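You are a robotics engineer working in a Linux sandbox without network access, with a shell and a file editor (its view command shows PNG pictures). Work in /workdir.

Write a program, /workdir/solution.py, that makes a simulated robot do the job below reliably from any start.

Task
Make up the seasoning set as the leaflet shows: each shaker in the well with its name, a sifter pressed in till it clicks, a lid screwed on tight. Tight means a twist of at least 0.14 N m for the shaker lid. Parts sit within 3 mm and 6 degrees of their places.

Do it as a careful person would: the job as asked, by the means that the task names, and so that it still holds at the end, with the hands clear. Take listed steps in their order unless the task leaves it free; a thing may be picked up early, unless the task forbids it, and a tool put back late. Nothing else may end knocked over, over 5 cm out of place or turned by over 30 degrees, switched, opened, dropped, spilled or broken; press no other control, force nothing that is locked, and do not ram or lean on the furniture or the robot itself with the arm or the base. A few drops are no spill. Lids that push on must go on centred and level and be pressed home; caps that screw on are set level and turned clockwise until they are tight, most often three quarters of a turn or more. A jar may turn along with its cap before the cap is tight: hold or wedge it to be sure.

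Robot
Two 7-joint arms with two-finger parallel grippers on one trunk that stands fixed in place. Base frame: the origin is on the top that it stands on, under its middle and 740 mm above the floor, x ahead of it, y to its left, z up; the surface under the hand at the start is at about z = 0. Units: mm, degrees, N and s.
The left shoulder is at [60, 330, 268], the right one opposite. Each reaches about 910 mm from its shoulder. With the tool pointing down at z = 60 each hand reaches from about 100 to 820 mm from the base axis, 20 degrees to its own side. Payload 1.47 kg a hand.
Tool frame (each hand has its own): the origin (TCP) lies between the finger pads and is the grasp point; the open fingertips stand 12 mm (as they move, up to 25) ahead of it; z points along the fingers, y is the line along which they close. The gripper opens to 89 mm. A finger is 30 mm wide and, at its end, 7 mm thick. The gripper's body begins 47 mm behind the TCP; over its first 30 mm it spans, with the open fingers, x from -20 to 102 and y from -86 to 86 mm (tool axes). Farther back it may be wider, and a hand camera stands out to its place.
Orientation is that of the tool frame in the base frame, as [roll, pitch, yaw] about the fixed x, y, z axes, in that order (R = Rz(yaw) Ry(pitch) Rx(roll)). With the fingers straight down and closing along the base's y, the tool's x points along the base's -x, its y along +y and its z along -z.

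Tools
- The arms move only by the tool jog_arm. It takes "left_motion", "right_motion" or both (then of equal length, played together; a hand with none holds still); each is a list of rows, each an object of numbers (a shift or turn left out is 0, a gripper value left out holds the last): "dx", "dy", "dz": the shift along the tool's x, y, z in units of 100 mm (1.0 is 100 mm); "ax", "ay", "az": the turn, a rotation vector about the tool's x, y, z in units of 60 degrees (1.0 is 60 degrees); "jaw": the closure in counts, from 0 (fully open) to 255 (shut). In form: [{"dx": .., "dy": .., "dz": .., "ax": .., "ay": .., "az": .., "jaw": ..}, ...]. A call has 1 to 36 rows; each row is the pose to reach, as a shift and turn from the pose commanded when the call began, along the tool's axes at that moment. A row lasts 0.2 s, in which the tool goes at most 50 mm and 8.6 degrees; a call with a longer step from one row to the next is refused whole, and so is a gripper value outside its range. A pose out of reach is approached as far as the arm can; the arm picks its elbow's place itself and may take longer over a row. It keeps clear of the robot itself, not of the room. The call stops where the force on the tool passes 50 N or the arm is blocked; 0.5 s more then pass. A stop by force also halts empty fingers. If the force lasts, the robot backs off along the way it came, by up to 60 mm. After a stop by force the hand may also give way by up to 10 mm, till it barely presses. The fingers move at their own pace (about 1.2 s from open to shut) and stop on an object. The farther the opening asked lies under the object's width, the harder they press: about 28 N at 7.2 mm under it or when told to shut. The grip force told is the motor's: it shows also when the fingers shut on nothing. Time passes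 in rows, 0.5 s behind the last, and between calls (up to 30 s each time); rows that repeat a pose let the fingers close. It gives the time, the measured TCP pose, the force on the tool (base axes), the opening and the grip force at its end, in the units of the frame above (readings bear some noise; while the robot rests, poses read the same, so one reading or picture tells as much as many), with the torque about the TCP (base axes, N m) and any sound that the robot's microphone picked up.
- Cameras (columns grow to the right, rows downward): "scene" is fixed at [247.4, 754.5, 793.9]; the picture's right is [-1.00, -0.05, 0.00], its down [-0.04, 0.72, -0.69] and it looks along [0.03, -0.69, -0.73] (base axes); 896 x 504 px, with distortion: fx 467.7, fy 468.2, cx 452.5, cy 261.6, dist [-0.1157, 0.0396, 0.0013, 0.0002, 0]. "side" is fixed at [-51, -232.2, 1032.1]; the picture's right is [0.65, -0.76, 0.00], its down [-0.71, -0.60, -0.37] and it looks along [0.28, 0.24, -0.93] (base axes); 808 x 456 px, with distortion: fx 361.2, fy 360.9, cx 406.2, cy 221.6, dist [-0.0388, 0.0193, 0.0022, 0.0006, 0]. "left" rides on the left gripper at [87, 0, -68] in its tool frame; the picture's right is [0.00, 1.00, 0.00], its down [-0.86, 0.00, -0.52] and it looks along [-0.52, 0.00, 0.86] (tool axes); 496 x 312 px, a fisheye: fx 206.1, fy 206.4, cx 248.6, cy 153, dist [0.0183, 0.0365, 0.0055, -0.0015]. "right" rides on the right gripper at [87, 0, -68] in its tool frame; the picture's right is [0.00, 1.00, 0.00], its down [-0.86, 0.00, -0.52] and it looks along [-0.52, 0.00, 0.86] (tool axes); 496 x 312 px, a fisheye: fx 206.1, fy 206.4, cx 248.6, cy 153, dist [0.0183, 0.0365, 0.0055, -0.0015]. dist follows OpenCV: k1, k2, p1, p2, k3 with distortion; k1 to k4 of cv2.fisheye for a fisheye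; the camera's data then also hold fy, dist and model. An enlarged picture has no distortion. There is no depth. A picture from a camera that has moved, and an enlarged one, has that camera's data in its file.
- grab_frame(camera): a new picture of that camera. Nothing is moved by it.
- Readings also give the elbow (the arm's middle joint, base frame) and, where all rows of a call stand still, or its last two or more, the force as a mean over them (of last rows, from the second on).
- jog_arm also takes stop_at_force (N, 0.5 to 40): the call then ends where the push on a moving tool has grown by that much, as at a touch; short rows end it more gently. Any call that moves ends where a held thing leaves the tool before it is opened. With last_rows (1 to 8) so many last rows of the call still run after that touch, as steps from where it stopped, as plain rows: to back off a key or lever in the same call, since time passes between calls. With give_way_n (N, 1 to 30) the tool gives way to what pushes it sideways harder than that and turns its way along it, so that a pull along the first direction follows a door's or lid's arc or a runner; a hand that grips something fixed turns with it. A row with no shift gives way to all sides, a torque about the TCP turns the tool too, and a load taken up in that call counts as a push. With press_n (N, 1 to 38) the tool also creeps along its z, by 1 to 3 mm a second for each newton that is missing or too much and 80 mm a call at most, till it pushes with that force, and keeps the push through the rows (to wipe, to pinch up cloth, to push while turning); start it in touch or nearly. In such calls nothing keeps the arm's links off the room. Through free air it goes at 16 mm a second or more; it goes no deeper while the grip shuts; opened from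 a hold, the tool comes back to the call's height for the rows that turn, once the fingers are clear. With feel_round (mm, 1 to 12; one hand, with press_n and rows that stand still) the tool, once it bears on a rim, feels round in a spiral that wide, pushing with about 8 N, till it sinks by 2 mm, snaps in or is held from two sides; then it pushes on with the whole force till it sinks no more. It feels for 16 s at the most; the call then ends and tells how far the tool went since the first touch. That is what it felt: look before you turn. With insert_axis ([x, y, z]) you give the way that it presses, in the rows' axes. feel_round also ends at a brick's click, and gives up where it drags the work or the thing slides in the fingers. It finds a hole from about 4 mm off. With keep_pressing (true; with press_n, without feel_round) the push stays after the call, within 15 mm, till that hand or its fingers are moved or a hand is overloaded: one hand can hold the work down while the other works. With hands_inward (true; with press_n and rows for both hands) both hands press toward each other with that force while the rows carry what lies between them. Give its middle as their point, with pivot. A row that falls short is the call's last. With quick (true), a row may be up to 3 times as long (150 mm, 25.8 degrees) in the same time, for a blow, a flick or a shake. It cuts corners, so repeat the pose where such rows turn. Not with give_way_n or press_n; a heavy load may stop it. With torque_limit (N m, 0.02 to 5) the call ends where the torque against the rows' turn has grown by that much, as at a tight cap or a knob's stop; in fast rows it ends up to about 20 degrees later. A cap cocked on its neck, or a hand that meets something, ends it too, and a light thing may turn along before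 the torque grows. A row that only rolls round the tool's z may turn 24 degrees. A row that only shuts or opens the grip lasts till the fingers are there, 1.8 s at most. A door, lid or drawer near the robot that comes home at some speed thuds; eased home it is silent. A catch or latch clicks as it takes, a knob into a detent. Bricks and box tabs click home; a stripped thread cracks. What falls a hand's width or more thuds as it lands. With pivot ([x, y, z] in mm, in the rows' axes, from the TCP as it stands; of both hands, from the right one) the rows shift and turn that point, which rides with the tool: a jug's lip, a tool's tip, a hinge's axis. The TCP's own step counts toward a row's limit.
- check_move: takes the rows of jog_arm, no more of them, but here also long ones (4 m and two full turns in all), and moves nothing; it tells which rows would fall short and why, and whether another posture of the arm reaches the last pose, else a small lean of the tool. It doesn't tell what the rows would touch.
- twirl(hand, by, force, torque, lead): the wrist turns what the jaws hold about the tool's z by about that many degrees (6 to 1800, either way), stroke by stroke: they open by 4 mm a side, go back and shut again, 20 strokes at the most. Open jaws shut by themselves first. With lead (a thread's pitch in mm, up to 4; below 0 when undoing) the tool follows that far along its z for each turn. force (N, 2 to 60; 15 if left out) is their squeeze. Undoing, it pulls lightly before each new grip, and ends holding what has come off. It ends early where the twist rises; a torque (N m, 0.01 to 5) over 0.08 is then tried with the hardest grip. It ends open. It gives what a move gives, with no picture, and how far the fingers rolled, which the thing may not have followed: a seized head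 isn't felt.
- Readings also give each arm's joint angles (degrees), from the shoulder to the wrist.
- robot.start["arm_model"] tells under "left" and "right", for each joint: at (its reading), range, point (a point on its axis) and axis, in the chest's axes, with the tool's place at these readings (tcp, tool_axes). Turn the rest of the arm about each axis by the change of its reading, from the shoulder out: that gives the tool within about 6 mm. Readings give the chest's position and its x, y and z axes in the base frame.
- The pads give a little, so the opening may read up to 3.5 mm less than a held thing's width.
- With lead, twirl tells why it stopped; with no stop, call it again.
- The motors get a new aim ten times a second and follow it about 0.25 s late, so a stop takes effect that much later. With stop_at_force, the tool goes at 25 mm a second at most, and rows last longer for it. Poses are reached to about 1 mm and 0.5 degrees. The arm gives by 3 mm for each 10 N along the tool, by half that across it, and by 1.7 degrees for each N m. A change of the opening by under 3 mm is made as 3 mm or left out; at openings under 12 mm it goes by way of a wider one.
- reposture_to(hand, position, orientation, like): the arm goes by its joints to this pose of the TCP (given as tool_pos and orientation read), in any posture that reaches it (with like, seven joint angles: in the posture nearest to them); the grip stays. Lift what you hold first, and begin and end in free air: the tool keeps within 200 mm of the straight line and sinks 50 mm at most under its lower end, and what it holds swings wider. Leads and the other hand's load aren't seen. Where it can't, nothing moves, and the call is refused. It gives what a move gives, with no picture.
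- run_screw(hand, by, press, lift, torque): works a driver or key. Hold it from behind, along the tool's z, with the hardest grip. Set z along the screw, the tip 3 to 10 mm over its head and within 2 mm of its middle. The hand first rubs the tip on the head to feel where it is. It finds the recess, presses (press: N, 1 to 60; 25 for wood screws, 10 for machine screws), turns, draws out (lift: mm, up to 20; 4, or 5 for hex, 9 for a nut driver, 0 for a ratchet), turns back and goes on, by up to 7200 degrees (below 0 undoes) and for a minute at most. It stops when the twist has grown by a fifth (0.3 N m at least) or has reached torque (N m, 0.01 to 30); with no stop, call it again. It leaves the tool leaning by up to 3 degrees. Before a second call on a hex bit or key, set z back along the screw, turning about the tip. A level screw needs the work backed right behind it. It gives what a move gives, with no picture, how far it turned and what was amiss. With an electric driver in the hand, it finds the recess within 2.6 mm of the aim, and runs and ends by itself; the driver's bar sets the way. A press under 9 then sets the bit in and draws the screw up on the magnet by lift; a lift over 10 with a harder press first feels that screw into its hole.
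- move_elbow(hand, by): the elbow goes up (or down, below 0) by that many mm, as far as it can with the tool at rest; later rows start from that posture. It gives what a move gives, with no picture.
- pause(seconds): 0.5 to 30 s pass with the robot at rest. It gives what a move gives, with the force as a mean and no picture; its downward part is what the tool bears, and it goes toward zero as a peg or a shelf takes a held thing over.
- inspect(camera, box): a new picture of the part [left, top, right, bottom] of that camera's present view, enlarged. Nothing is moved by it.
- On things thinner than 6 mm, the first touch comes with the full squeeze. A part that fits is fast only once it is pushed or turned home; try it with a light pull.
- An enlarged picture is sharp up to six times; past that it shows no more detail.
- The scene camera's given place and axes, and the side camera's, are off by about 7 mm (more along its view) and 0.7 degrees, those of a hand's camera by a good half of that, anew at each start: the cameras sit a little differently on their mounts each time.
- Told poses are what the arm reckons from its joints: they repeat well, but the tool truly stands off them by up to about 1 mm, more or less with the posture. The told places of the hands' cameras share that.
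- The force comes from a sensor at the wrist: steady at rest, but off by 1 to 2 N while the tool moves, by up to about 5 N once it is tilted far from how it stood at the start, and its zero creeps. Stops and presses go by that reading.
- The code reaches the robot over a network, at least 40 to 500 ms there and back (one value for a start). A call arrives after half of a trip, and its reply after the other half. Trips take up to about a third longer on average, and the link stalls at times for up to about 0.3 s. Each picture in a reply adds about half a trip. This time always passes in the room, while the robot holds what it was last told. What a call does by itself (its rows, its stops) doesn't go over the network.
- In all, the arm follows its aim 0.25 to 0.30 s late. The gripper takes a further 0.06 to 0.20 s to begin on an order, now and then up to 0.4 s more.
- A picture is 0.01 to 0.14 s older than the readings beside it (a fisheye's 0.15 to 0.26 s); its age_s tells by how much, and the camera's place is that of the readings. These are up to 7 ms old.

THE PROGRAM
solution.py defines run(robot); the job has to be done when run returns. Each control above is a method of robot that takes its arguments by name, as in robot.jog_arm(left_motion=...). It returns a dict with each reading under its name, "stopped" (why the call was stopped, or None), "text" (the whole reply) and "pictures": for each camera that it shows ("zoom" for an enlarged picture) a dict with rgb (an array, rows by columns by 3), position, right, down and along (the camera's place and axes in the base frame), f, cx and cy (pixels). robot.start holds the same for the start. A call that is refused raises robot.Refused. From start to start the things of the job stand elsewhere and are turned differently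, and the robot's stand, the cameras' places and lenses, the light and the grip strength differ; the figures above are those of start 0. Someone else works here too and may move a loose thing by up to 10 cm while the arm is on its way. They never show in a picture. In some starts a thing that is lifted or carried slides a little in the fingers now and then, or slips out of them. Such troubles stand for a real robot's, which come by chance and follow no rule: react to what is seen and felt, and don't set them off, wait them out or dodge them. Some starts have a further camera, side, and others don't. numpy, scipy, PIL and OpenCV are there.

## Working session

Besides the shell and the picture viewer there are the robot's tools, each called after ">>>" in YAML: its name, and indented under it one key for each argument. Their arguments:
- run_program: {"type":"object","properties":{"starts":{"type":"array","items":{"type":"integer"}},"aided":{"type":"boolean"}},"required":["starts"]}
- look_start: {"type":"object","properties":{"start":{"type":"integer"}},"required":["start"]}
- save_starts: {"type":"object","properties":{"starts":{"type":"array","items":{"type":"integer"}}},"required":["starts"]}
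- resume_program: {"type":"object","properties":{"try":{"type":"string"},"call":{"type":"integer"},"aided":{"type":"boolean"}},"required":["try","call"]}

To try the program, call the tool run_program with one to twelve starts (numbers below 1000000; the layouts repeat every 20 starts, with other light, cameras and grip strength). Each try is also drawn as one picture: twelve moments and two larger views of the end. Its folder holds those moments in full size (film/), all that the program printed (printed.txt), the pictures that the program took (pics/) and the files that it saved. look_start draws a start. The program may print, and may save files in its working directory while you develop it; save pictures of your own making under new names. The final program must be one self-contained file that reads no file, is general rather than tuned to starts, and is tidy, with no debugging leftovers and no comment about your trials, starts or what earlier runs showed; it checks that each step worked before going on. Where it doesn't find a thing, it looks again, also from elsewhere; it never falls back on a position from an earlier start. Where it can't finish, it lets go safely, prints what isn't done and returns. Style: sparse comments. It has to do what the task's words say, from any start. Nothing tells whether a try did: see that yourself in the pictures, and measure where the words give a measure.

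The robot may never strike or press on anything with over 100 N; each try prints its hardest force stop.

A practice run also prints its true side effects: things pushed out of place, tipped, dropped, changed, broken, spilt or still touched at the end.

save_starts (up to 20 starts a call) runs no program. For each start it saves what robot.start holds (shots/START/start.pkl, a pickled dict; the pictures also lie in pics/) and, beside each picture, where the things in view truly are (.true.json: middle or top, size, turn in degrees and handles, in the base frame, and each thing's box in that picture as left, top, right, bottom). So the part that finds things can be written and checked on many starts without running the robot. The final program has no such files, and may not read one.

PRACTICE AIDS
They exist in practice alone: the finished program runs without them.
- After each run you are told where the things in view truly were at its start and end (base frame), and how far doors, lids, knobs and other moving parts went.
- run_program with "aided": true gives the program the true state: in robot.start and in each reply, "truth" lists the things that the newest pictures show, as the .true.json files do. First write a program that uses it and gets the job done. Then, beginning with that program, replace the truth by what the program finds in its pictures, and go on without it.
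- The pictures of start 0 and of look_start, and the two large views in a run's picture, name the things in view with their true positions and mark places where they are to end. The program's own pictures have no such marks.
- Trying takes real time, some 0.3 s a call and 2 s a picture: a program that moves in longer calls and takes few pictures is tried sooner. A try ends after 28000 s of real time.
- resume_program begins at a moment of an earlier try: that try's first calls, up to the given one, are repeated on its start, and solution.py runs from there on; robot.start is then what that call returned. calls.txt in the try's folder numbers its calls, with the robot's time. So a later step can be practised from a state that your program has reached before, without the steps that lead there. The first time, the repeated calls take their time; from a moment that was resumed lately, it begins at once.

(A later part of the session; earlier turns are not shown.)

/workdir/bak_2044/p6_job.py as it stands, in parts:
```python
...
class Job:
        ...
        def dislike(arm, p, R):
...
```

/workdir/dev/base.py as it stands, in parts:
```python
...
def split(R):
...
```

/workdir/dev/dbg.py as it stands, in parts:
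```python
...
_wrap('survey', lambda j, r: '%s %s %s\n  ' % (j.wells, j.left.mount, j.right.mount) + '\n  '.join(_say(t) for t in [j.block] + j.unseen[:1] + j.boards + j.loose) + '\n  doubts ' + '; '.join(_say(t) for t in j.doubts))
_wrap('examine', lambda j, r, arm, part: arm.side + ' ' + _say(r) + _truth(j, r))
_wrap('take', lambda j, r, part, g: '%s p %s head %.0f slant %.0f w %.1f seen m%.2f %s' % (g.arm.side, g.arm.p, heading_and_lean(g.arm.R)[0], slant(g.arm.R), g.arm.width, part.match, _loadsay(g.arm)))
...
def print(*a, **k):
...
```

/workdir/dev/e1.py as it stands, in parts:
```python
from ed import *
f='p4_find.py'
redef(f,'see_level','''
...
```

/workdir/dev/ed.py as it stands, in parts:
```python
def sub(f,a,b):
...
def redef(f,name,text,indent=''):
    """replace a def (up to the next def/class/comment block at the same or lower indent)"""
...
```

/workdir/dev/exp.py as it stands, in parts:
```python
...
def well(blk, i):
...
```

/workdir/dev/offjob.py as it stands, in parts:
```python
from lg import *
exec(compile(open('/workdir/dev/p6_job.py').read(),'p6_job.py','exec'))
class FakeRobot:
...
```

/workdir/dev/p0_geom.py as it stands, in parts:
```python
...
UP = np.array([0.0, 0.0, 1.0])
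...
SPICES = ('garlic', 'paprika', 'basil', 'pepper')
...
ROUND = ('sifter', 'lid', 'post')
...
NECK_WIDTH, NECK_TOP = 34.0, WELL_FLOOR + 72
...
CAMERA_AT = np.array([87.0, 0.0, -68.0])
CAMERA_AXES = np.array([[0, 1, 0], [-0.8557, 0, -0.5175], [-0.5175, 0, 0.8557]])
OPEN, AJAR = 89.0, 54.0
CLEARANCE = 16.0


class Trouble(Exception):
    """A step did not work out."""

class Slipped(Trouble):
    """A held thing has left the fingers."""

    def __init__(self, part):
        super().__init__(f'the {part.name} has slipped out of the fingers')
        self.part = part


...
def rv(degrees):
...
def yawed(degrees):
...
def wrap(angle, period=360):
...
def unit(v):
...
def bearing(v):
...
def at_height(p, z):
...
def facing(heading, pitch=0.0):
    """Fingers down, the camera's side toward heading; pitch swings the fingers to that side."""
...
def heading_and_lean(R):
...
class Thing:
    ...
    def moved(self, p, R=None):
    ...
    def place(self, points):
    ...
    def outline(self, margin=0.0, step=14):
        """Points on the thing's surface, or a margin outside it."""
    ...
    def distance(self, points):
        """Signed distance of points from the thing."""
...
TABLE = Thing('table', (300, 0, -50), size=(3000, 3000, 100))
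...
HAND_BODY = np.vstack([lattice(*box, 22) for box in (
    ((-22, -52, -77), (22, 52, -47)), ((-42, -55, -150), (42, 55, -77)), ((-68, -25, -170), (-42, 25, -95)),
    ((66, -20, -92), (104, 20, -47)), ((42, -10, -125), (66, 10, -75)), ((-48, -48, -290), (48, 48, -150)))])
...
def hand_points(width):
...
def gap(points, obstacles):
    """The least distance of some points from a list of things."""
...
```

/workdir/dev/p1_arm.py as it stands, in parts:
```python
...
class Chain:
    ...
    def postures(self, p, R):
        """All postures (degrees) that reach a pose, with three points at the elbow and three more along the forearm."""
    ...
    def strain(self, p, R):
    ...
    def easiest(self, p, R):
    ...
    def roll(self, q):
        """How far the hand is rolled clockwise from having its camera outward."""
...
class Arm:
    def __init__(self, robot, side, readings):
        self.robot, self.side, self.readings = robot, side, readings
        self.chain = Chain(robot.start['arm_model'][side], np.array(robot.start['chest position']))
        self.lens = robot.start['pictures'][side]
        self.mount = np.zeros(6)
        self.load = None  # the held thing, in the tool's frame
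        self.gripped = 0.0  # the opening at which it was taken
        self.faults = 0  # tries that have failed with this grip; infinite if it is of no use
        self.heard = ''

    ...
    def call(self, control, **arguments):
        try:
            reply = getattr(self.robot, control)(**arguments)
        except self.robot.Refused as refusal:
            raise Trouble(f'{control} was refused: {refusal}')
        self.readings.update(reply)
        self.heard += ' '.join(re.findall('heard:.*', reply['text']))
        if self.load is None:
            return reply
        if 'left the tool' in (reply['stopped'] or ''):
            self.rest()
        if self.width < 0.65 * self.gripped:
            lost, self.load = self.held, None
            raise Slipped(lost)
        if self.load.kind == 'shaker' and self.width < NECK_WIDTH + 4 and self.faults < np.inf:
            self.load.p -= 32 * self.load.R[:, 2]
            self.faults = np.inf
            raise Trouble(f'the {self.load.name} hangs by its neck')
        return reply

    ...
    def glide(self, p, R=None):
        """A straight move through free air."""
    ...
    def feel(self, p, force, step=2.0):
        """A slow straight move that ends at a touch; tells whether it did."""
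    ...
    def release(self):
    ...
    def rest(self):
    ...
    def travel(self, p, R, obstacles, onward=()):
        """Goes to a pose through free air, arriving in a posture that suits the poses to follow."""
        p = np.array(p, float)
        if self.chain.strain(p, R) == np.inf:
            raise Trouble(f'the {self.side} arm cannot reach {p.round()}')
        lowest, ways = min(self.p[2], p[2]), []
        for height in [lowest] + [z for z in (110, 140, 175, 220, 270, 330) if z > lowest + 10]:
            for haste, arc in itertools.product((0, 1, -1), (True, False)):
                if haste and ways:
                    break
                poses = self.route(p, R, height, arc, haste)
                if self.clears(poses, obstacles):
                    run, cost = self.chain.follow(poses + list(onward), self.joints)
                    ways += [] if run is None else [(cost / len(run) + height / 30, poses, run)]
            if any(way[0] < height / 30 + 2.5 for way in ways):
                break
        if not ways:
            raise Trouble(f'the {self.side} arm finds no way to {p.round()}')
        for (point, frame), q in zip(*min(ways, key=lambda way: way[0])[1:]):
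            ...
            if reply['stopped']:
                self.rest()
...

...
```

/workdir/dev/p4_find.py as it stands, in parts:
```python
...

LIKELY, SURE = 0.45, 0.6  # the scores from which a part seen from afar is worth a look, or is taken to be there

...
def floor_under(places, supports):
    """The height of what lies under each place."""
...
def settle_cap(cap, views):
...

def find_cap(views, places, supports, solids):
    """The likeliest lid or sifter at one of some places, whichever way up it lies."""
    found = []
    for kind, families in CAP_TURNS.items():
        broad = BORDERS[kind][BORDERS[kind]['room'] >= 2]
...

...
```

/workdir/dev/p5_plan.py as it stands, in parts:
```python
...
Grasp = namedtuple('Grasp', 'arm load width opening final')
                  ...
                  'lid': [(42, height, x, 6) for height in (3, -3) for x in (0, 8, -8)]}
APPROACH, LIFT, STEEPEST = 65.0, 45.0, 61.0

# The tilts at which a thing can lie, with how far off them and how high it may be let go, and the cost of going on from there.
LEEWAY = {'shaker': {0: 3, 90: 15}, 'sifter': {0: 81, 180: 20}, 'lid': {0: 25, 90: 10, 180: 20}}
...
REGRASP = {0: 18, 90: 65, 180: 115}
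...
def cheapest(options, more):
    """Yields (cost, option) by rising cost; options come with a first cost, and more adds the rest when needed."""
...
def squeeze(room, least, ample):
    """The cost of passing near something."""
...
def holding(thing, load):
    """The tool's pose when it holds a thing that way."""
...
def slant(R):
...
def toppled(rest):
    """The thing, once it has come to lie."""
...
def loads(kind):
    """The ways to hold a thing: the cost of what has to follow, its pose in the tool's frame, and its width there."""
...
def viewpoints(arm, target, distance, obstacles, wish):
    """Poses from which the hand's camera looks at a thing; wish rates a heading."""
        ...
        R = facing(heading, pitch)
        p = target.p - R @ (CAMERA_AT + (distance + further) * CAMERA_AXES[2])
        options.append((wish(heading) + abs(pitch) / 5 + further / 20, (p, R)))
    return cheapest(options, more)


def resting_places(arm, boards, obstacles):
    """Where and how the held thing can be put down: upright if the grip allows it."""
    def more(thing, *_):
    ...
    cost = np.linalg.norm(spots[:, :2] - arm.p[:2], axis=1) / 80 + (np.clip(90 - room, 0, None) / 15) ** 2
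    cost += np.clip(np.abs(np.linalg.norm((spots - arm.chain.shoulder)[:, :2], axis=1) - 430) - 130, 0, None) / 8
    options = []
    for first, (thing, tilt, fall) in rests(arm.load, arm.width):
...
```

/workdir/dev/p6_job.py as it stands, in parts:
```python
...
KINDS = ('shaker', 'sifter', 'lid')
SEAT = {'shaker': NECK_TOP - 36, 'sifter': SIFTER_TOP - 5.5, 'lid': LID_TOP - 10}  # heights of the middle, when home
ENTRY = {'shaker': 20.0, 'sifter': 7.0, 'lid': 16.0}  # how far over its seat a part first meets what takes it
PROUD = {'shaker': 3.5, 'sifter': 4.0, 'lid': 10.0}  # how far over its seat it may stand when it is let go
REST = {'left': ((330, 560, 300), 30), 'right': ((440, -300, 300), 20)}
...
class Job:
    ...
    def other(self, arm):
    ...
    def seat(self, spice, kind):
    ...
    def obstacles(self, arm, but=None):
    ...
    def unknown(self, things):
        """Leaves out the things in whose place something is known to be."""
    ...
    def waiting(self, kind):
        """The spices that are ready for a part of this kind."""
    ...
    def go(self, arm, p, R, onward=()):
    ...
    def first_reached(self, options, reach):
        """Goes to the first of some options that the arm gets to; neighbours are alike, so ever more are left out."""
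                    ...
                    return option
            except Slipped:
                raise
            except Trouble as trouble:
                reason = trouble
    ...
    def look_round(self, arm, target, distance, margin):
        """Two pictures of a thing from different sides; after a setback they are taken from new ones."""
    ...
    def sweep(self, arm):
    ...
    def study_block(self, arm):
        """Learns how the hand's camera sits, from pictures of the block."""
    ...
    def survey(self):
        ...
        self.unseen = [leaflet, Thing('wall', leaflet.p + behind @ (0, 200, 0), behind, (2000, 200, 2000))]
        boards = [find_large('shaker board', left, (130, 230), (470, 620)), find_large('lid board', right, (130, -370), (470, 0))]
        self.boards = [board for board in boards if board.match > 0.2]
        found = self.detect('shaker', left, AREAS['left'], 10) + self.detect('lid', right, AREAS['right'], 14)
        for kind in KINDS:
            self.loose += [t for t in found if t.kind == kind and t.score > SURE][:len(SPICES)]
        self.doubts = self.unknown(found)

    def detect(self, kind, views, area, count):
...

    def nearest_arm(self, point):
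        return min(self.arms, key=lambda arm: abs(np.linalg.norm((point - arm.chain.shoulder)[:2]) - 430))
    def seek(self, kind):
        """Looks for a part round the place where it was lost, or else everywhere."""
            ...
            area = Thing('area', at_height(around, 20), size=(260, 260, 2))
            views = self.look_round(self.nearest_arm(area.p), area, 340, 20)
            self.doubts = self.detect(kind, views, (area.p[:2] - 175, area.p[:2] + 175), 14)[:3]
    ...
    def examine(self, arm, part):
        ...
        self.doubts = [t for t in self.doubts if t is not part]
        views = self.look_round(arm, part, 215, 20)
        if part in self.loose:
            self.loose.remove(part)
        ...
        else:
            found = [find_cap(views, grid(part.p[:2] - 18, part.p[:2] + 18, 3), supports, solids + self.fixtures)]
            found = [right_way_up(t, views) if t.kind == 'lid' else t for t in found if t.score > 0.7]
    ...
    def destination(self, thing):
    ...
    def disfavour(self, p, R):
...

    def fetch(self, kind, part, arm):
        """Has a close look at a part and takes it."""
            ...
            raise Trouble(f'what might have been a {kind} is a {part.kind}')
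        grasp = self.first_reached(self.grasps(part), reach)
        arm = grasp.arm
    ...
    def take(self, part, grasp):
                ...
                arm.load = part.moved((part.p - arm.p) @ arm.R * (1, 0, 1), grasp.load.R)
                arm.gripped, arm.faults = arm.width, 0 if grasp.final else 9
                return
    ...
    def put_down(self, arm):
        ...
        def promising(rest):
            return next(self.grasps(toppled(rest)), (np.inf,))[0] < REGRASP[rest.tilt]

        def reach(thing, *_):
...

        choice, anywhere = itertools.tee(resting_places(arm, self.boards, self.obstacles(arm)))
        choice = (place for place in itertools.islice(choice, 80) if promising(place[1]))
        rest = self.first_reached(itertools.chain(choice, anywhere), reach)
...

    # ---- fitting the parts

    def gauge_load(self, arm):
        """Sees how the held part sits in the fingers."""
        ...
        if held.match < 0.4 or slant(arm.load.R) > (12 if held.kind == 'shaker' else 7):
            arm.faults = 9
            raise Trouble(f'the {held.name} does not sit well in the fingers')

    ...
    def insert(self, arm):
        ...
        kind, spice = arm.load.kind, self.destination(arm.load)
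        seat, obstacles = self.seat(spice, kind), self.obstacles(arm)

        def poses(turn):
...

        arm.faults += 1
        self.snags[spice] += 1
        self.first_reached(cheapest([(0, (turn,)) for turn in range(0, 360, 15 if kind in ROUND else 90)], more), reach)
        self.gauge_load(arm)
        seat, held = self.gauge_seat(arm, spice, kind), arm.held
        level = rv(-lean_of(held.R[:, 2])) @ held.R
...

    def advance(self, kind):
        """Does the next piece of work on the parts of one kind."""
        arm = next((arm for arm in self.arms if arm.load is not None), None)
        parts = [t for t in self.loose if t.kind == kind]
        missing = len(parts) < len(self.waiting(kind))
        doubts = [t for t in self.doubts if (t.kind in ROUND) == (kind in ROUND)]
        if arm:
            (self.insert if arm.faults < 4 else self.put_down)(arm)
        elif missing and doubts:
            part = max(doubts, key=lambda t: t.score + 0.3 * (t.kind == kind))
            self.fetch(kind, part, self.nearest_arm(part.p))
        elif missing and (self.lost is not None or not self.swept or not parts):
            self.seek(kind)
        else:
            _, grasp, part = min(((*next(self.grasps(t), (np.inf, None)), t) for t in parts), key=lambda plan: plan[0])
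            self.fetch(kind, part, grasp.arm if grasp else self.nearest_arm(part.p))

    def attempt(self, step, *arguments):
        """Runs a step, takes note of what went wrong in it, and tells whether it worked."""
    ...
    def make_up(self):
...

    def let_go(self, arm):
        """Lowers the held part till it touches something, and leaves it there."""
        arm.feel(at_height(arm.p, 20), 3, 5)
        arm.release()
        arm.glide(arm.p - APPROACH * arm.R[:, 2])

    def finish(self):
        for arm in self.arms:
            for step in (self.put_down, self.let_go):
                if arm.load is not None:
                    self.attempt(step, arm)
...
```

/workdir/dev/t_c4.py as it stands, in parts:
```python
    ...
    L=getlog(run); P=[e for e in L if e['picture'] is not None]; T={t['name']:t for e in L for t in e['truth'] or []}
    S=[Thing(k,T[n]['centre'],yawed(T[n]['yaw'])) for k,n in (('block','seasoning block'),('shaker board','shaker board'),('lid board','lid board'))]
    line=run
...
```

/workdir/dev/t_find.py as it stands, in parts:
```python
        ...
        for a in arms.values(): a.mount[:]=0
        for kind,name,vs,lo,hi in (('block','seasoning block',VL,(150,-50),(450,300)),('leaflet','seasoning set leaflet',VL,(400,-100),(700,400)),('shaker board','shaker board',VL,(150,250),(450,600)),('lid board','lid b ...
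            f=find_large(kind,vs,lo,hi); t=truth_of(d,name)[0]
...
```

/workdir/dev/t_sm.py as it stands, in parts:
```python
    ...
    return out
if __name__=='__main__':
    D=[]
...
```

View /workdir/pics/m.png

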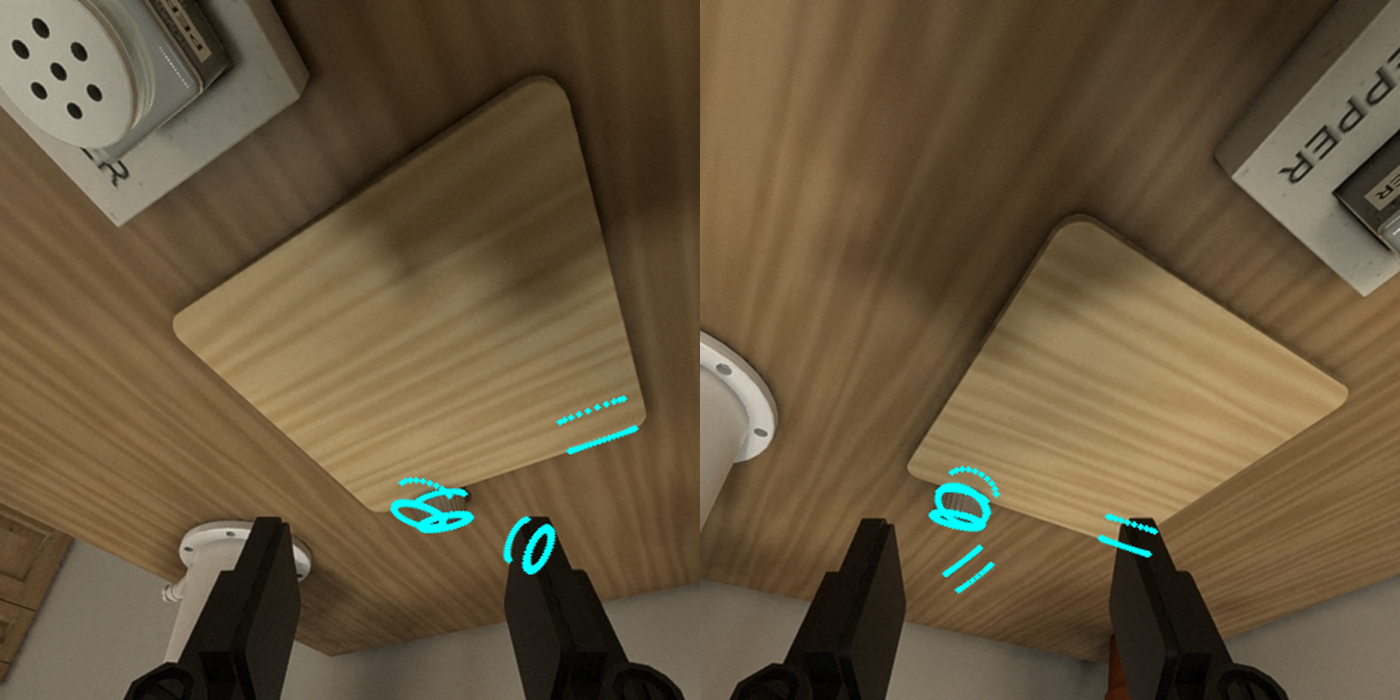

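```bash
cd /workdir/dev && python3 - <<'E'
from ed import *
sub('p0_geom.py','''class Slipped(Trouble):
    """A held thing has left the fingers."""
''','''class Shifted(Trouble):
    """A held thing is no longer held as it was."""


class Slipped(Shifted):
    """A held thing has left the fingers."""
''')
sub('p0_geom.py',"CLEARANCE = 16.0\n","CLEARANCE = 16.0\nTRIES = 4  # with one grip\n")
sub('p1_arm.py',"self.faults = 0  # tries that have failed with this grip; infinite if it is of no use","self.faults = 0  # tries that have failed with this grip")
sub('p1_arm.py','''        if self.load.kind == 'shaker' and self.width < NECK_WIDTH + 4 and self.faults < np.inf:
            self.load.p -= 32 * self.load.R[:, 2]
            self.faults = np.inf
            raise Trouble(f'the {self.load.name} hangs by its neck')
''','''        if self.load.kind == 'shaker' and self.width < NECK_WIDTH + 4 < self.gripped:
            self.load.p -= 32 * self.load.R[:, 2]
            self.gripped, self.faults = self.width, TRIES
            raise Shifted(f'the {self.load.name} hangs by its neck')
''')
redef('p1_arm.py','route','''
    def route(self, p, R, height, ease, haste, arc):
        """Poses from here to a goal: up, across at a height, down.

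        The way across may ease in to a handy reach, do its turning early or late, and arc round the shoulder."""
        shoulder = self.chain.shoulder[:2]
        (a0, lean0), (a1, lean1) = heading_and_lean(self.R), heading_and_lean(R)
        out0, out1 = self.p[:2] - shoulder, p[:2] - shoulder
        if ease:
            out0, out1 = (unit(out) * np.clip(np.linalg.norm(out), 280, 600) for out in (out0, out1))
        b0, b1 = bearing(out0), bearing(out1)
        guess0, guess1 = b0 - self.chain.roll(self.joints), b1 - self.chain.roll(self.chain.easiest(p, R))
        a0, a1 = guess0 + wrap(a0 - guess0), guess1 + wrap(a1 - guess1)
        z0, z1 = max(height, self.p[2]), max(height, p[2])
        turns = max(abs(a1 - a0) / 100, np.linalg.norm(lean1 - lean0) / 20) * (1 + abs(haste))
        count = int(np.ceil(max(np.linalg.norm(out1 - out0) / 130, abs(b1 - b0) / 25, turns, abs(z1 - z0) / 130, 1)))
        raised = at_height(shoulder + out0, z0)
        poses = [(raised, self.R)] if np.linalg.norm(raised - self.p) > 3 else []
        for t in np.arange(1, count + 1) / count:
            out, turned_by = out0 + t * (out1 - out0), np.clip(t + haste * min(t, 1 - t), 0, 1)
            if arc:
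                radius = (1 - t) * np.linalg.norm(out0) + t * np.linalg.norm(out1)
                out = yawed(b0 + t * (b1 - b0))[:2, 0] * radius
            poses.append((at_height(shoulder + out, z0 + t * (z1 - z0)),
                          rv(lean0 + turned_by * (lean1 - lean0)) @ facing(a0 + turned_by * (a1 - a0))))
        return poses + [(p, R)] * int(np.linalg.norm(poses[-1][0] - p) > 1)
''','    ')
sub('p1_arm.py','''            for haste, arc in itertools.product((0, 1, -1), (True, False)):
                if haste and ways:
                    break
                poses = self.route(p, R, height, arc, haste)
''','''            for haste, ease, arc in itertools.product((0, 1, -1), (False, True), (True, False)):
                if (haste or ease) and ways:
                    break
                poses = self.route(p, R, height, ease, haste, arc)
''')
# finding
sub('p4_find.py',"LIKELY, SURE = 0.45, 0.6  # the scores from which a part seen from afar is worth a look, or is taken to be there","LIKELY = 0.45  # the score from which a part seen from afar is worth a look")
sub('p4_find.py','''def find_cap(views, places, supports, solids):
    """The likeliest lid or sifter at one of some places, whichever way up it lies."""
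    found = []
''','''def find_cap(views, places, supports, solids, *guesses):
    """The likeliest lid or sifter at one of some places, whichever way up it lies."""
    found = [settle_cap(Thing(guess.kind, guess.p, guess.R), views) for guess in guesses]
''')
# planning
redef('p5_plan.py','grasps','''
def grasps(thing, around, supports, onward, dislike, limit):
    """Ways to take a thing, the best first; for each arm, around holds its obstacles and onward its cost at the well."""
    def more(arm, load, width, opening, _):
        p, R = holding(thing, load)
        cost = squeeze(gap(hand_points(width) @ R.T + p, supports), 1.5, 4.5) + squeeze(gap(HAND_BODY @ R.T + p, supports), 4, 12)
        if cost == np.inf:
            return cost
        hand = hand_points(opening) @ R.T
        for point in (p, p - 0.5 * APPROACH * R[:, 2], p - APPROACH * R[:, 2], p + LIFT * UP):
            room = gap(hand + point, around[arm])
            if room < -2:
                return np.inf
            cost += squeeze(room, 2.5, 12) / 2 if room > 2.5 else 150 - 10 * room  # a graze is the last resort
        return cost + max(arm.chain.strain(point, R) for point in (p, p - APPROACH * R[:, 2], p + LIFT * UP)) + dislike(arm, p, R)

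    options = []
    for arm, (cost, load, width) in itertools.product(around, loads(thing.kind)):
        lean, final = slant(thing.R @ load.R.T), not cost and onward[arm] < REGRASP[0]
        first = (onward[arm] if final else cost or REGRASP[0]) + (lean / 25) ** 2
        if lean < STEEPEST and first < limit:
            options += [(first + extra, Grasp(arm, load, width, width + play, final)) for play, extra in ((20, 0), (9, 3))]
    return cheapest(options, more)


def approaches(arm, load, width, seat, obstacles, dislike):
    """Ways to bring a held part to its seat, the best first: a pose beside the seat, one over it and one in it."""
    def more(*run):
        (beside, R), _, (home, _) = run
        cost = max(arm.chain.strain(*pose) for pose in run) + dislike(home, R) / 4
        cost += squeeze(gap(shape @ R.T + beside, obstacles), CLEARANCE, 22) + squeeze(gap(HAND_BODY @ R.T + home, obstacles), 8, 25)
        if load.kind == 'lid' and cost < np.inf:
            cost += max(arm.chain.roll(arm.chain.easiest(home, R)) - 40, 0) / 4
        return cost

    shape, options = np.vstack([hand_points(width), load.outline()]), []
    for turn in range(0, 360, 15 if load.kind in ROUND else 90):
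        p, R = holding(seat.moved(seat.p, yawed(turn) @ seat.R), load)
        entry = p + ENTRY[load.kind] * UP
        options.append((6 * (R[:, 0] @ seat.R[:, 0]) ** 2, ((entry + 25 * UP - 50 * R[:, 0], R), (entry + 8 * UP, R), (p + 6 * UP, R))))
    return cheapest(options, more)
''')
sub('p5_plan.py','''        p = target.p - R @ (CAMERA_AT + (distance + further) * CAMERA_AXES[2])
        options.append((wish(heading) + abs(pitch) / 5 + further / 20, (p, R)))
''','''        p = target.p - R @ (CAMERA_AT + (distance + further) * CAMERA_AXES[2])
        edge_on = (1 - abs(target.R[:, 2] @ R @ CAMERA_AXES[2])) * (target.kind in ROUND)
        options.append((wish(heading) + abs(pitch) / 5 + further / 20 + 20 * edge_on ** 2, (p, R)))
''')
sub('p5_plan.py','''def resting_places(arm, boards, obstacles):
    """Where and how the held thing can be put down: upright if the grip allows it."""''','''def resting_places(arm, taker, boards, obstacles):
    """Where and how the held thing can be put down for an arm to take it again: upright if the grip allows it."""''')
sub('p5_plan.py','''    cost += np.clip(np.abs(np.linalg.norm((spots - arm.chain.shoulder)[:, :2], axis=1) - 430) - 130, 0, None) / 8
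''','''    for each in {arm, taker}:
        cost += np.clip(np.abs(np.linalg.norm((spots - each.chain.shoulder)[:, :2], axis=1) - 430) - 130, 0, None) / 8
''')
sub('p5_plan.py',"APPROACH, LIFT, STEEPEST = 65.0, 45.0, 61.0\n","APPROACH, LIFT, STEEPEST = 65.0, 45.0, 61.0\nENTRY = {'shaker': 20.0, 'sifter': 7.0, 'lid': 16.0}  # how far over its seat a part first meets what takes it\n")
f='p6_job.py'
sub(f,"ENTRY = {'shaker': 20.0, 'sifter': 7.0, 'lid': 16.0}  # how far over its seat a part first meets what takes it\n","")
sub(f,"            except Slipped:\n                raise\n","            except Shifted:\n                raise\n")
sub(f,'''        for kind in KINDS:
            self.loose += [t for t in found if t.kind == kind and t.score > SURE][:len(SPICES)]
        self.doubts = self.unknown(found)
''','''        for kind in KINDS:
            self.loose += [t for t in found if t.kind == kind][:len(SPICES)]
''')
redef(f,'nearest_arm','''
    def best_placed(self, target, distance):
        """The arm that can look at a thing most freely."""
        def cost(arm):
            options = viewpoints(arm, target, distance, self.obstacles(arm, target) + [TABLE], lambda heading: 0)
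            return next(itertools.islice(options, 15, None), (np.inf,))[0] + (arm is not self.active)

        return min(self.arms, key=cost)
''','    ')
sub(f,"self.look_round(self.nearest_arm(area.p), area, 340, 20)","self.look_round(self.best_placed(area, 340), area, 340, 20)")
sub(f,"supports, solids + self.fixtures)]","supports, solids + self.fixtures, part)]")
sub(f,"        views = self.look_round(arm, part, 215, 20)\n","        views = self.look_round(arm or self.best_placed(part, 215), part, 215, 20)\n")
redef(f,'grasps','''
    def onward(self, thing):
        """How much worse than the other each arm would do at putting a part in its place."""
        seat, (_, load, width) = self.seat(self.destination(thing), thing.kind), loads(thing.kind)[0]
        costs = [next(approaches(arm, load, width, seat, self.obstacles(arm, thing), self.disfavour), (999,))[0] for arm in self.arms]
        return {arm: cost - min(costs) for arm, cost in zip(self.arms, costs)}

    def grasps(self, thing, onward, limit=np.inf):
        return grasps(thing, {arm: self.obstacles(arm, thing) for arm in self.arms}, self.boards + [TABLE], onward,
                      lambda arm, p, R: 1.5 * (arm is not self.active) + self.disfavour(p, R), limit)
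''','    ')
sub(f,"    def fetch(self, kind, part, arm):","    def fetch(self, kind, part, arm=None):")
sub(f,"self.first_reached(self.grasps(part), reach)","self.first_reached(self.grasps(part, self.onward(part)), reach)")
sub(f,"arm.width, 0 if grasp.final else 9","arm.width, 0 if grasp.final else TRIES")
sub(f,"            return next(self.grasps(toppled(rest)), (np.inf,))[0] < REGRASP[rest.tilt]\n","            return next(self.grasps(toppled(rest), onward, REGRASP[rest.tilt]), (np.inf,))[0] < REGRASP[rest.tilt]\n")
sub(f,"        choice, anywhere = itertools.tee(resting_places(arm, self.boards, self.obstacles(arm)))\n",
"""        arm.faults += 1
        onward = self.onward(arm.load)
        taker = arm if onward[arm] < REGRASP[0] / 2 else self.other(arm)
        choice, anywhere = itertools.tee(resting_places(arm, taker, self.boards, self.obstacles(arm)))
""")
sub(f,"            arm.faults = 9\n","            arm.faults = TRIES\n")
s=open(f).read()
a=s.index("        seat, obstacles = self.seat(spice, kind), self.obstacles(arm)\n"); b=s.index("        self.gauge_load(arm)\n")
s=s[:a]+'''        arm.faults += 1
        self.snags[spice] += 1
        options = approaches(arm, arm.load, arm.width, self.seat(spice, kind), self.obstacles(arm), self.disfavour)
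        self.first_reached(options, lambda beside, *onward: self.go(arm, *beside, onward))
'''+s[b:]
open(f,'w').write(s)
redef(f,'advance','''
    def advance(self, kind):
        """Does the next piece of work on the parts of one kind."""
        arm = next((arm for arm in self.arms if arm.load is not None), None)
        parts = [t for t in self.loose if t.kind == kind]
        missing = len(parts) < len(self.waiting(kind))
        doubts = [t for t in self.doubts if (t.kind in ROUND) == (kind in ROUND)]
        if arm:
            (self.insert if arm.faults < TRIES else self.put_down if arm.faults < 2 * TRIES else self.let_go)(arm)
        elif missing and doubts:
            self.fetch(kind, max(doubts, key=lambda t: t.score + 0.3 * (t.kind == kind)))
        elif missing and (self.lost is not None or not self.swept or not parts):
            self.seek(kind)
        else:
            plans = [(*next(self.grasps(t, self.onward(t)), (np.inf, None)), t) for t in parts]
            _, grasp, part = min(plans, key=lambda plan: plan[0])
            self.fetch(kind, part, grasp.arm if grasp and grasp.final else None)
''','    ')
redef(f,'let_go','','    ')
sub(f,'''    # ---- fitting the parts
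''','''    def let_go(self, arm):
        """Lowers the held part till it touches something, and leaves it there."""
        arm.feel(at_height(arm.p, 20), 3, 5)
        self.loose.append(arm.held)
        self.failures.append((arm.p, arm.R))
        arm.release()
        arm.glide(arm.p - APPROACH * arm.R[:, 2])

    # ---- fitting the parts
''')
sub('dbg.py',"lambda j, r, arm, part: arm.side + ' '","lambda j, r, arm, part: j.active.side + ' '")
E
sed -n '/def make_up/,$p' p6_job.py; cat fake.py base.py lib.py
```

```text
    def make_up(self):
        if not any(self.attempt(self.survey) for _ in range(3)):
            return
        for kind in KINDS:
            tries = 0
            while self.waiting(kind) and tries < 40:
                before = len(self.waiting(kind))
                self.attempt(self.advance, kind)
                tries = tries + 1 if len(self.waiting(kind)) == before else 0


    def finish(self):
        for arm in self.arms:
            for step in (self.put_down, self.let_go):
                if arm.load is not None:
                    self.attempt(step, arm)
            self.attempt(self.park, arm)
        for spice, stack in self.stacks.items():
            for kind in KINDS[len(stack):]:
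                print(f'not done: the {spice} {kind}')


def run(robot):
    job = Job(robot)
    job.make_up()
    job.finish()
# dry run of the motion planning with an ideal robot
import pickle,json,glob,sys,time,numpy as np
from scipy.spatial.transform import Rotation
src=open('/workdir/solution.py').read(); g={}; exec(src,g)
class Fake:
    class Refused(Exception): pass
    def __init__(s,n):
        s.start=pickle.load(open(f'/workdir/shots/{n}/start.pkl','rb')); th={}
        for f in glob.glob(f'/workdir/shots/{n}/pics/*.true.json'):
            for t in json.load(open(f))['things']: th[(t['name'],tuple(t['centre']))]=t
        s.start['truth']=list(th.values()); s.r={k:v for k,v in s.start.items()}; s.n=0; s.mx=np.zeros(7)
    def reposture_to(s,hand,position,orientation,like):
        d=np.abs(np.array(like)-s.r[hand+'_joint angles']); s.mx=np.maximum(s.mx,d); s.n+=1
        if '-v' in sys.argv: print(hand,np.round(position),np.round(like))
        s.r[hand+'_tool_pos']=position; s.r[hand+'_orientation']=orientation; s.r[hand+'_joint angles']=like; return dict(s.r)
    def pause(s,seconds): return dict(s.r)
    def inspect(s,camera,box): return {'pictures':{'zoom':s.start['pictures'][camera]}}
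import os; os.chdir('/tmp')
for n in map(int,[a for a in sys.argv[1:] if a!='-v']):
    f=Fake(n); t=time.time(); g['run'](f); print(n,'hops',f.n,f.mx.round(),round(time.time()-t,1))
import numpy as np, cv2, pickle
from scipy.spatial.transform import Rotation as Rot
CAM = np.array([87, 0, -68.])
def rv(v): return Rot.from_rotvec(v, degrees=True).as_matrix()
def pose_of(r, side):
    return np.array(r[side+'_tool_pos'], float), Rot.from_euler('xyz', r[side+'_orientation'], degrees=True).as_matrix()
def facing(psi, pitch=0.0):
    # psi: azimuth of the camera side; pitch>0: fingers swing toward the camera side (31 = camera looks straight down)
    return rv([0,0,psi]) @ np.diag([1., -1, -1]) @ rv([0,pitch,0])
def split(R):
    z = -R[:,2]; ax = np.cross([0,0,1.], z); s = np.linalg.norm(ax)
    t = ax/s*np.degrees(np.arctan2(s, z[2])) if s > 1e-9 else np.zeros(3)
    x = rv(-t) @ R[:,0]
    return np.degrees(np.arctan2(x[1], x[0])), t
def wrap(a): return (a+180) % 360 - 180
def project(pic, P):
    P = np.atleast_2d(np.asarray(P, float)) - pic['position']
    q = np.c_[P @ pic['right'], P @ pic['down'], P @ pic['along']]
    xy = q[:, :2] / q[:, 2:]
    m = pic.get('model')
    if m == 'fisheye':
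        r = np.hypot(q[:,0], q[:,1]) + 1e-9; t = np.arctan2(r, q[:,2]); k = pic['dist']
        xy = q[:, :2] * (t*(1+k[0]*t**2+k[1]*t**4+k[2]*t**6+k[3]*t**8)/r)[:, None]
    elif m == 'radial':
        k1,k2,p1,p2,k3 = pic['dist']; x,y = xy.T; r2 = x*x+y*y; g = 1+k1*r2+k2*r2**2+k3*r2**3
        xy = np.c_[x*g+2*p1*x*y+p2*(r2+2*x*x), y*g+p1*(r2+2*y*y)+2*p2*x*y]
    return xy*[pic['f'], pic.get('fy', pic['f'])] + [pic['cx'], pic['cy']]
class Bot:
    def __init__(s, robot):
        s.robot = robot; s.r = robot.start; s.fish = dict(robot.start['pictures'])
    def pose(s, side): return pose_of(s.r, side)
    def move(s, side, p, R, jaw=None, step=40, ang=8, **kw):
        p = np.asarray(p, float)
        p0, R0 = s.pose(side); q = s.r[side+'_joint angles']; sg = 1 if side == 'right' else -1
        a0, t0 = split(R0); a1, t1 = split(R)
        sh = np.array([60, -330*sg]); az = lambda p: np.degrees(np.arctan2(p[1]-sh[1], p[0]-sh[0]))
        guess = az(p0) - sg*q[6]; a0 = guess + wrap(a0-guess); a1 = az(p) + wrap(a1-az(p))
        n = int(max(1, np.ceil(np.linalg.norm(p-p0)/step), np.ceil((abs(a1-a0)+np.linalg.norm(t1-t0))/ang)))
        path = [(p0+(p-p0)*t, rv(t0+(t1-t0)*t) @ facing(a0+(a1-a0)*t)) for t in np.arange(1,n+1)/n]
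        while path:
            part, path = path[:20], path[20:]
            p0, R0 = s.pose(side); rows = []
            for pp, RR in part:
                row = dict(zip(('dx','dy','dz','ax','ay','az'), map(float, np.r_[R0.T@(pp-p0)/100, Rot.from_matrix(R0.T@RR).as_rotvec(degrees=True)/60])))
                if jaw is not None: row['jaw'] = jaw
                rows.append(row)
            s.r = s.robot.jog_arm(**{side+'_motion': rows}, **kw)
        return s.r
    def grip(s, side, width):
        s.r = s.robot.jog_arm(**{side+'_motion': [{'jaw': float(np.clip(255*(1-width/89), 0, 255))}]}); return s.r
    def look(s, side, tgt, psi, pitch, dist):
        R = facing(psi, pitch); al = R @ np.array([-.5175, 0, .8557])
        return s.move(side, np.asarray(tgt, float) - al*dist - R@CAM, R)
    def zoom(s, side, P, half):
        p, R = s.pose(side)
        pic = dict(s.fish[side], position=p+R@CAM, right=R[:,1], down=R@[-.8557,0,-.5175], along=R@[-.5175,0,.8557])
        u, v = project(pic, P)[0]
        h = half*pic['f']/np.linalg.norm(np.asarray(P)-pic['position'])
        H, W = pic['rgb'].shape[:2]
        box = [int(max(0,u-h)), int(max(0,v-h)), int(min(W,u+h)), int(min(H,v+h))]
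        return s.robot.inspect(camera=side, box=box)['pictures']['zoom']
    def say(s, side, tag=''):
        r = s.r
        extra = [l[:150] for l in r['text'].split('\n') if not any(k in l[:28] for k in ('tool_pos','orientation','wrist_','gripper_','joint','elbow','chest','time:','head pan','mean force','stopped in'))]
        print(tag, 't', r.get('time'), 'p', r[side+'_tool_pos'], r[side+'_orientation'], 'F', r[side+'_wrist_force'], 'T', r[side+'_wrist_torque'], 'w', r[side+'_gripper_width'], r[side+'_gripper_force'], (r['stopped'] or '')[:80], extra or '')
import sys, glob, time; sys.path.insert(0,'/workdir/dev')
from show import *
for f in sorted(glob.glob('/workdir/dev/p[0-5]_*.py')): exec(compile(open(f).read(), f, 'exec'))
np.set_printoptions(precision=2, suppress=True, linewidth=170)
class FakeArm:
    def __init__(s, side): s.side=side; s.mount=np.zeros(6); s.wood=np.zeros(3)
def views_of(d):
    arms={s:FakeArm(s) for s in ('left','right')}
    out=[]
    for e in d['log']:
        v=View(e['picture'],arms[e['side']],e['width']); v.tag=e['tag']; v.side=e['side']; out.append(v)
    return arms,out
def truth_of(d,name): 
    seen=[t for t in d['truth'] if t['name']==name]
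    if not seen:
        for e in d['log']:
            seen=[t for t in (e['truth'] or []) if t['name']==name]
            if seen: break
    return seen
def rectify(view, thing, origin, u, v, ur, vr, res):
    U,V=np.meshgrid(np.arange(ur[0],ur[1],res)+res/2,np.arange(vr[0],vr[1],res)+res/2)
    P=thing.place(np.array(origin,float)+U[...,None]*np.array(u,float)+V[...,None]*np.array(v,float))
    return sample(view.colours,view.project(P),0.7)
CAL=pickle.load(open('/workdir/dev/cal.pkl','rb'))
def calibrated(i):
    d=load(i); arms,V=views_of(d)
    for s in arms: arms[s].mount=CAL[i,s][0].copy()
    return d,arms,V
def draw(view, things, borders=None, col=(0,255,255), img=None):
    img=(np.clip(view.picture['rgb']*(150/np.percentile(view.picture['rgb'],95)),0,255).astype(np.uint8) if img is None else img).copy()
    for t in things:
        b=BORDERS[t.kind] if borders is None else borders
        P=t.place(b['at']); ok=(unit(view.position-P)*(b['face']@t.R.T)).sum(1)>0.15
        for u,ex in zip(view.project(P[ok]),b['exact'][ok]):
            if np.abs(u).max()<2000: cv2.circle(img,tuple((u*16).round().astype(int).tolist()),28,col if ex else (255,0,255),-1,cv2.LINE_AA,4)
    return img
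```

```bash
cd /workdir/dev && python3 - <<'E'
from ed import *
sub('p6_job.py',"else 0\n\n\n    def finish","else 0\n\n    def finish")
E
ls /workdir/shots | tr '\n' ' '; cat > dry.py <<'E'
# planning-only dry run with an ideal robot and true poses: dry.py [-r] starts
import pickle,json,glob,sys,time,io,contextlib,collections,os
os.environ['OMP_NUM_THREADS']='1'; os.environ['OPENBLAS_NUM_THREADS']='1'
for f in sorted(glob.glob('/workdir/dev/p[0-9]_*.py')): exec(compile(open(f).read(), f, 'exec'))
np.set_printoptions(precision=0, suppress=True, linewidth=170)
class Fake:
    class Refused(Exception): pass
    def __init__(s,n):
        s.start=pickle.load(open(f'/workdir/shots/{n%20}/start.pkl','rb')); th={}
        for f in glob.glob(f'/workdir/shots/{n%20}/pics/*.true.json'):
            for t in json.load(open(f))['things']: th[(t['name'],tuple(t['centre']))]=t
        s.truth=list(th.values()); s.r=dict(s.start,stopped=None,text='heard: snap\nfingers rolled: 500 rose to the torque'); s.hops=0; s.target=0; s.bad=[]
    def reposture_to(s,hand,position,orientation,like):
        s.hops+=1; s.r[hand+'_tool_pos']=position; s.r[hand+'_orientation']=orientation; s.r[hand+'_joint angles']=like; return dict(s.r)
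    def jog_arm(s,**a):
        side='left' if 'left_motion' in a else 'right'; row=a[side+'_motion'][-1]; arm=getattr(s.job,side)
        if 'jaw' in row: s.r[side+'_gripper_width']=max(89*(1-row['jaw']/255),s.target); s.target=0
        g=lambda *k: np.array([row.get(x,0) for x in k])
        p=arm.p+arm.R@g('dx','dy','dz')*100; R=arm.R@rv(60*g('ax','ay','az'))
        q,_=arm.chain.postures(p,R); d=np.abs(q-arm.joints).max(1) if len(q) else np.array([999])
        if d.min()>35: s.bad.append((side,p.round(),round(d.min())))
        else: s.r[side+'_joint angles']=q[d.argmin()].tolist()
        s.r[side+'_tool_pos']=p.tolist(); s.r[side+'_orientation']=Rotation.from_matrix(R).as_euler('xyz',degrees=True).tolist()
        return dict(s.r)
    def pause(s,**a): return dict(s.r)
    def twirl(s,hand,**a): s.r[hand+'_gripper_width']=62; return dict(s.r)
Arm.zoom=lambda s,box: None
def search(t,*a,**k): return t
def fit(t,*a,**k): t.match=1; return t
class Dry(Job):
    def __init__(s,robot,rng): super().__init__(robot); s.robot=robot; robot.job=s; s.rng=rng; s.notes=[]
    def survey(s):
        T=s.robot.truth; one=lambda n:[t for t in T if t['name']==n]
        s.sweep(s.left); b=one('seasoning block')[0]; s.block=Thing('block',b['centre'],yawed(b['yaw'])); s.wells={x:k for k,x in enumerate(SPICES)}
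        global calibrate
        def calibrate(arm,views,block): block.match=1; return block
        s.study_block(s.left); s.sweep(s.right); s.study_block(s.right)
        l=(one('seasoning set leaflet') or [dict(centre=s.block.p+(255,50,0),yaw=-90)])[0]; by=yawed(l['yaw']); l=Thing('leaflet',at_height(l['centre']-by@(0,27,0),132.3),by@rv([-27,0,0]))
        s.unseen=[l,Thing('wall', l.p + by @ (0, 200, 0), by, (2000, 200, 2000))]
        s.boards=[Thing(k,t['centre'],yawed(t['yaw'])) for k in ('shaker board','lid board') for t in one(k)]
        for t in T:
            kind=t['name'].split()[-1]
            if kind not in KINDS: continue
            p=np.array(t['centre'],float); R=yawed(t['yaw'])
            if t['tilt']>80 and kind=='shaker': R=R@rv([0,t['tilt'],0])
            elif t['tilt']>3:
                b=min(s.boards,key=lambda b:b.distance(p)); lo=(p-b.p)@b.R; k=np.abs(lo[:2]).argmax(); R=rv(t['tilt']*np.cross(UP,b.R[:,k]*np.sign(lo[k])))@R
            s.loose.append(Thing(kind,p,R,name=t['name'].split()[0] if kind=='shaker' else kind))
        if s.rng is not None:
            for t in list(s.loose):
                if s.rng.random()<0.4: s.scatter(t)
    def scatter(s,t):
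        tilt=s.rng.choice({'shaker':[0,90,90],'sifter':[0,180],'lid':[0,90,180]}[t.kind]); R=yawed(s.rng.uniform(0,360))@rv([0,tilt,0])
        goal=s.block.p
        for _ in range(200):
            xy=(t.p+s.rng.uniform(0,1)*(goal-t.p))[:2]+s.rng.uniform(-90,90,2); n=t.moved(at_height(xy,0),R); o=n.outline(step=7)
            fl=floor_under(o[:,:2],s.boards+[s.block]); n.p[2]=fl.max()-o[:,2].min()
            if np.ptp(fl)==0 and fl.max()<20 and gap(n.outline(),s.obstacles(s.left,t))>4: t.p,t.R=n.p,n.R; t.scattered=True; return
    def examine(s,arm,part):
        s.look_round(arm or s.best_placed(part,215),part,215,20); s.cur=part; return part
    def take(s,part,grasp): s.robot.target=grasp.width; super().take(part,grasp)
    def gauge_load(s,arm): pass
    def gauge_seat(s,arm,spice,kind): return s.seat(spice,kind)
    def put_down(s,arm):
        super().put_down(arm); s.notes.append('%s %s@%s t%.0f'%(arm.side[0],s.cur.name,s.cur.p[:2],s.cur.tilt)+'>%s t%.0f'%(s.loose[-1].p[:2],s.loose[-1].tilt))
    def seek(s,kind): raise Trouble('SEEK')
    def attempt(s,step,*a):
        r=super().attempt(step,*a)
        if not r and hasattr(s,'cur'): print('    at',s.cur.name,s.cur.p,'tilt %.0f'%s.cur.tilt)
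        return r
if __name__=='__main__':
  for n in [int(a) for a in sys.argv[1:] if a[0]!='-']:
    f=Fake(n); t=time.process_time(); j=Dry(f,np.random.default_rng(n) if '-r' in sys.argv else None); out=io.StringIO()
    with contextlib.redirect_stdout(out): j.make_up(); j.finish()
    print(n,'hops',f.hops,'cpu %.0f'%(time.process_time()-t),'parts',len(j.loose),'left', '| regrasps',len(j.notes),'; '.join(j.notes[:8]) if '-q' not in sys.argv else '','BAD' if f.bad else '',f.bad[:3] or '')
    for l,c in list(collections.Counter(out.getvalue().splitlines()).items())[:14]: print('     ',c,'x',l)
    sys.stdout.flush()
E
(python3 dry.py 0 1 2 3 4 5 6 7 8 9 > /tmp/d0.txt 2>&1 &  python3 dry.py 10 11 12 13 14 15 16 17 18 19 > /tmp/d1.txt 2>&1; wait); cat /tmp/d0.txt /tmp/d1.txt
```

```text
0 1 10 11 12 13 14 15 16 17 18 19 2 3 4 5 6 7 8 9 
Still running in the background as job /tmp/bash_jobs.1000/2bc0bce7acf5 (pid 6539).
```

```bash
cat /tmp/d0.txt /tmp/d1.txt
```

```text
0 hops 232 cpu 73 parts 0 left | regrasps 4 l basil@[447. 426.] t90>[440. 510.] t90; l basil@[440. 510.] t90>[440. 495.] t0; r sifter@[ 126. -240.] t0>[170. -45.] t0; r lid@[ 220. -321.] t20>[ 365. -285.] t0  
10 hops 196 cpu 53 parts 0 left | regrasps 1 r lid@[ 181. -221.] t0>[ 275. -120.] t0 BAD [('right', array([ 386., -242.,   41.]), 64)]
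11 hops 245 cpu 79 parts 0 left | regrasps 6 l paprika@[247. 532.] t90>[260. 555.] t90; l paprika@[260. 555.] t90>[260. 555.] t90; l paprika@[260. 555.] t90>[260. 555.] t0; r lid@[ 398. -334.] t22>[ 395. -285.] t0; r lid@[ 274. -336.] t20>[ 365. -285.] t0; r lid@[ 183. -321.] t0>[ 350. -255.] t0 BAD [('left', array([309., -16., 130.]), 75), ('left', array([309., -16., 124.]), 50), ('left', array([309., -16., 124.]), 50)]
12 hops 238 cpu 57 parts 0 left | regrasps 4 l paprika@[472. 244.] t74>[350. 300.] t90; r paprika@[350. 300.] t90>[170. 135.] t0; r sifter@[ 346. -149.] t44>[185. -60.] t0; r lid@[ 188. -308.] t0>[ 350. -240.] t0 BAD [('right', array([ 414., -334.,   45.]), 65)]
13 hops 236 cpu 50 parts 0 left | regrasps 4 l garlic@[417. 511.] t90>[410. 525.] t0; l paprika@[203. 575.] t90>[260. 555.] t0; l sifter@[80. 10.] t0>[200. -90.] t0; r lid@[ 169. -241.] t0>[ 290. -135.] t0  
14 hops 201 cpu 54 parts 0 left | regrasps 2 r lid@[ 420. -330.] t21>[ 395. -285.] t0; r lid@[ 228. -294.] t0>[ 350. -255.] t0 BAD [('left', array([328.,  69.,  65.]), 36), ('left', array([328.,  69.,  65.]), 36), ('right', array([336.,  -6., 124.]), 43)]
15 hops 228 cpu 53 parts 0 left | regrasps 4 l pepper@[249. 528.] t90>[260. 555.] t0; l garlic@[429. 268.] t90>[410. 300.] t90; l garlic@[410. 300.] t90>[395. 330.] t0; r lid@[ 199. -311.] t16>[ 365. -285.] t0 BAD [('left', array([317.,  52.,  65.]), 37), ('left', array([317.,  52.,  65.]), 37), ('left', array([410., 300.,  41.]), 39)]
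16 hops 200 cpu 38 parts 0 left | regrasps 1 r lid@[ 205. -194.] t21>[ 275. -120.] t0  
17 hops 246 cpu 76 parts 0 left | regrasps 5 l pepper@[221. 400.] t0>[275. 540.] t0; l garlic@[394. 486.] t54>[305. 510.] t0; l basil@[345. 337.] t90>[290. 525.] t90; l basil@[290. 525.] t90>[290. 525.] t0; r sifter@[ 112. -189.] t0>[200. -60.] t0  
18 hops 218 cpu 55 parts 0 left | regrasps 1 r sifter@[ 179. -295.] t0>[170. -45.] t0 BAD [('left', array([317.,  52.,  65.]), 55), ('left', array([317.,  52.,  65.]), 55)]
19 hops 109 cpu 14 parts 12 left | regrasps 7 l paprika@[227. 555.] t0>[320. 180.] t0; l paprika@[320. 180.] t0>[320. 180.] t0; l paprika@[320. 180.] t0>[320. 180.] t0; l paprika@[320. 180.] t0>[320. 180.] t0; l paprika@[320. 180.] t0>[320. 180.] t0; l paprika@[320. 180.] t0>[320. 180.] t0; l paprika@[320. 180.] t0>[320. 180.] t0  
      27 x there is no pose for it
      4 x     at paprika [227. 555.  46.] tilt 0
      23 x     at paprika [320. 180.  36.] tilt 0
      1 x not done: the garlic shaker
      1 x not done: the garlic sifter
      1 x not done: the garlic lid
      1 x not done: the paprika shaker
      1 x not done: the paprika sifter
      1 x not done: the paprika lid
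      1 x not done: the basil shaker
      1 x not done: the basil sifter
      1 x not done: the basil lid
      1 x not done: the pepper shaker
      1 x not done: the pepper sifter
```

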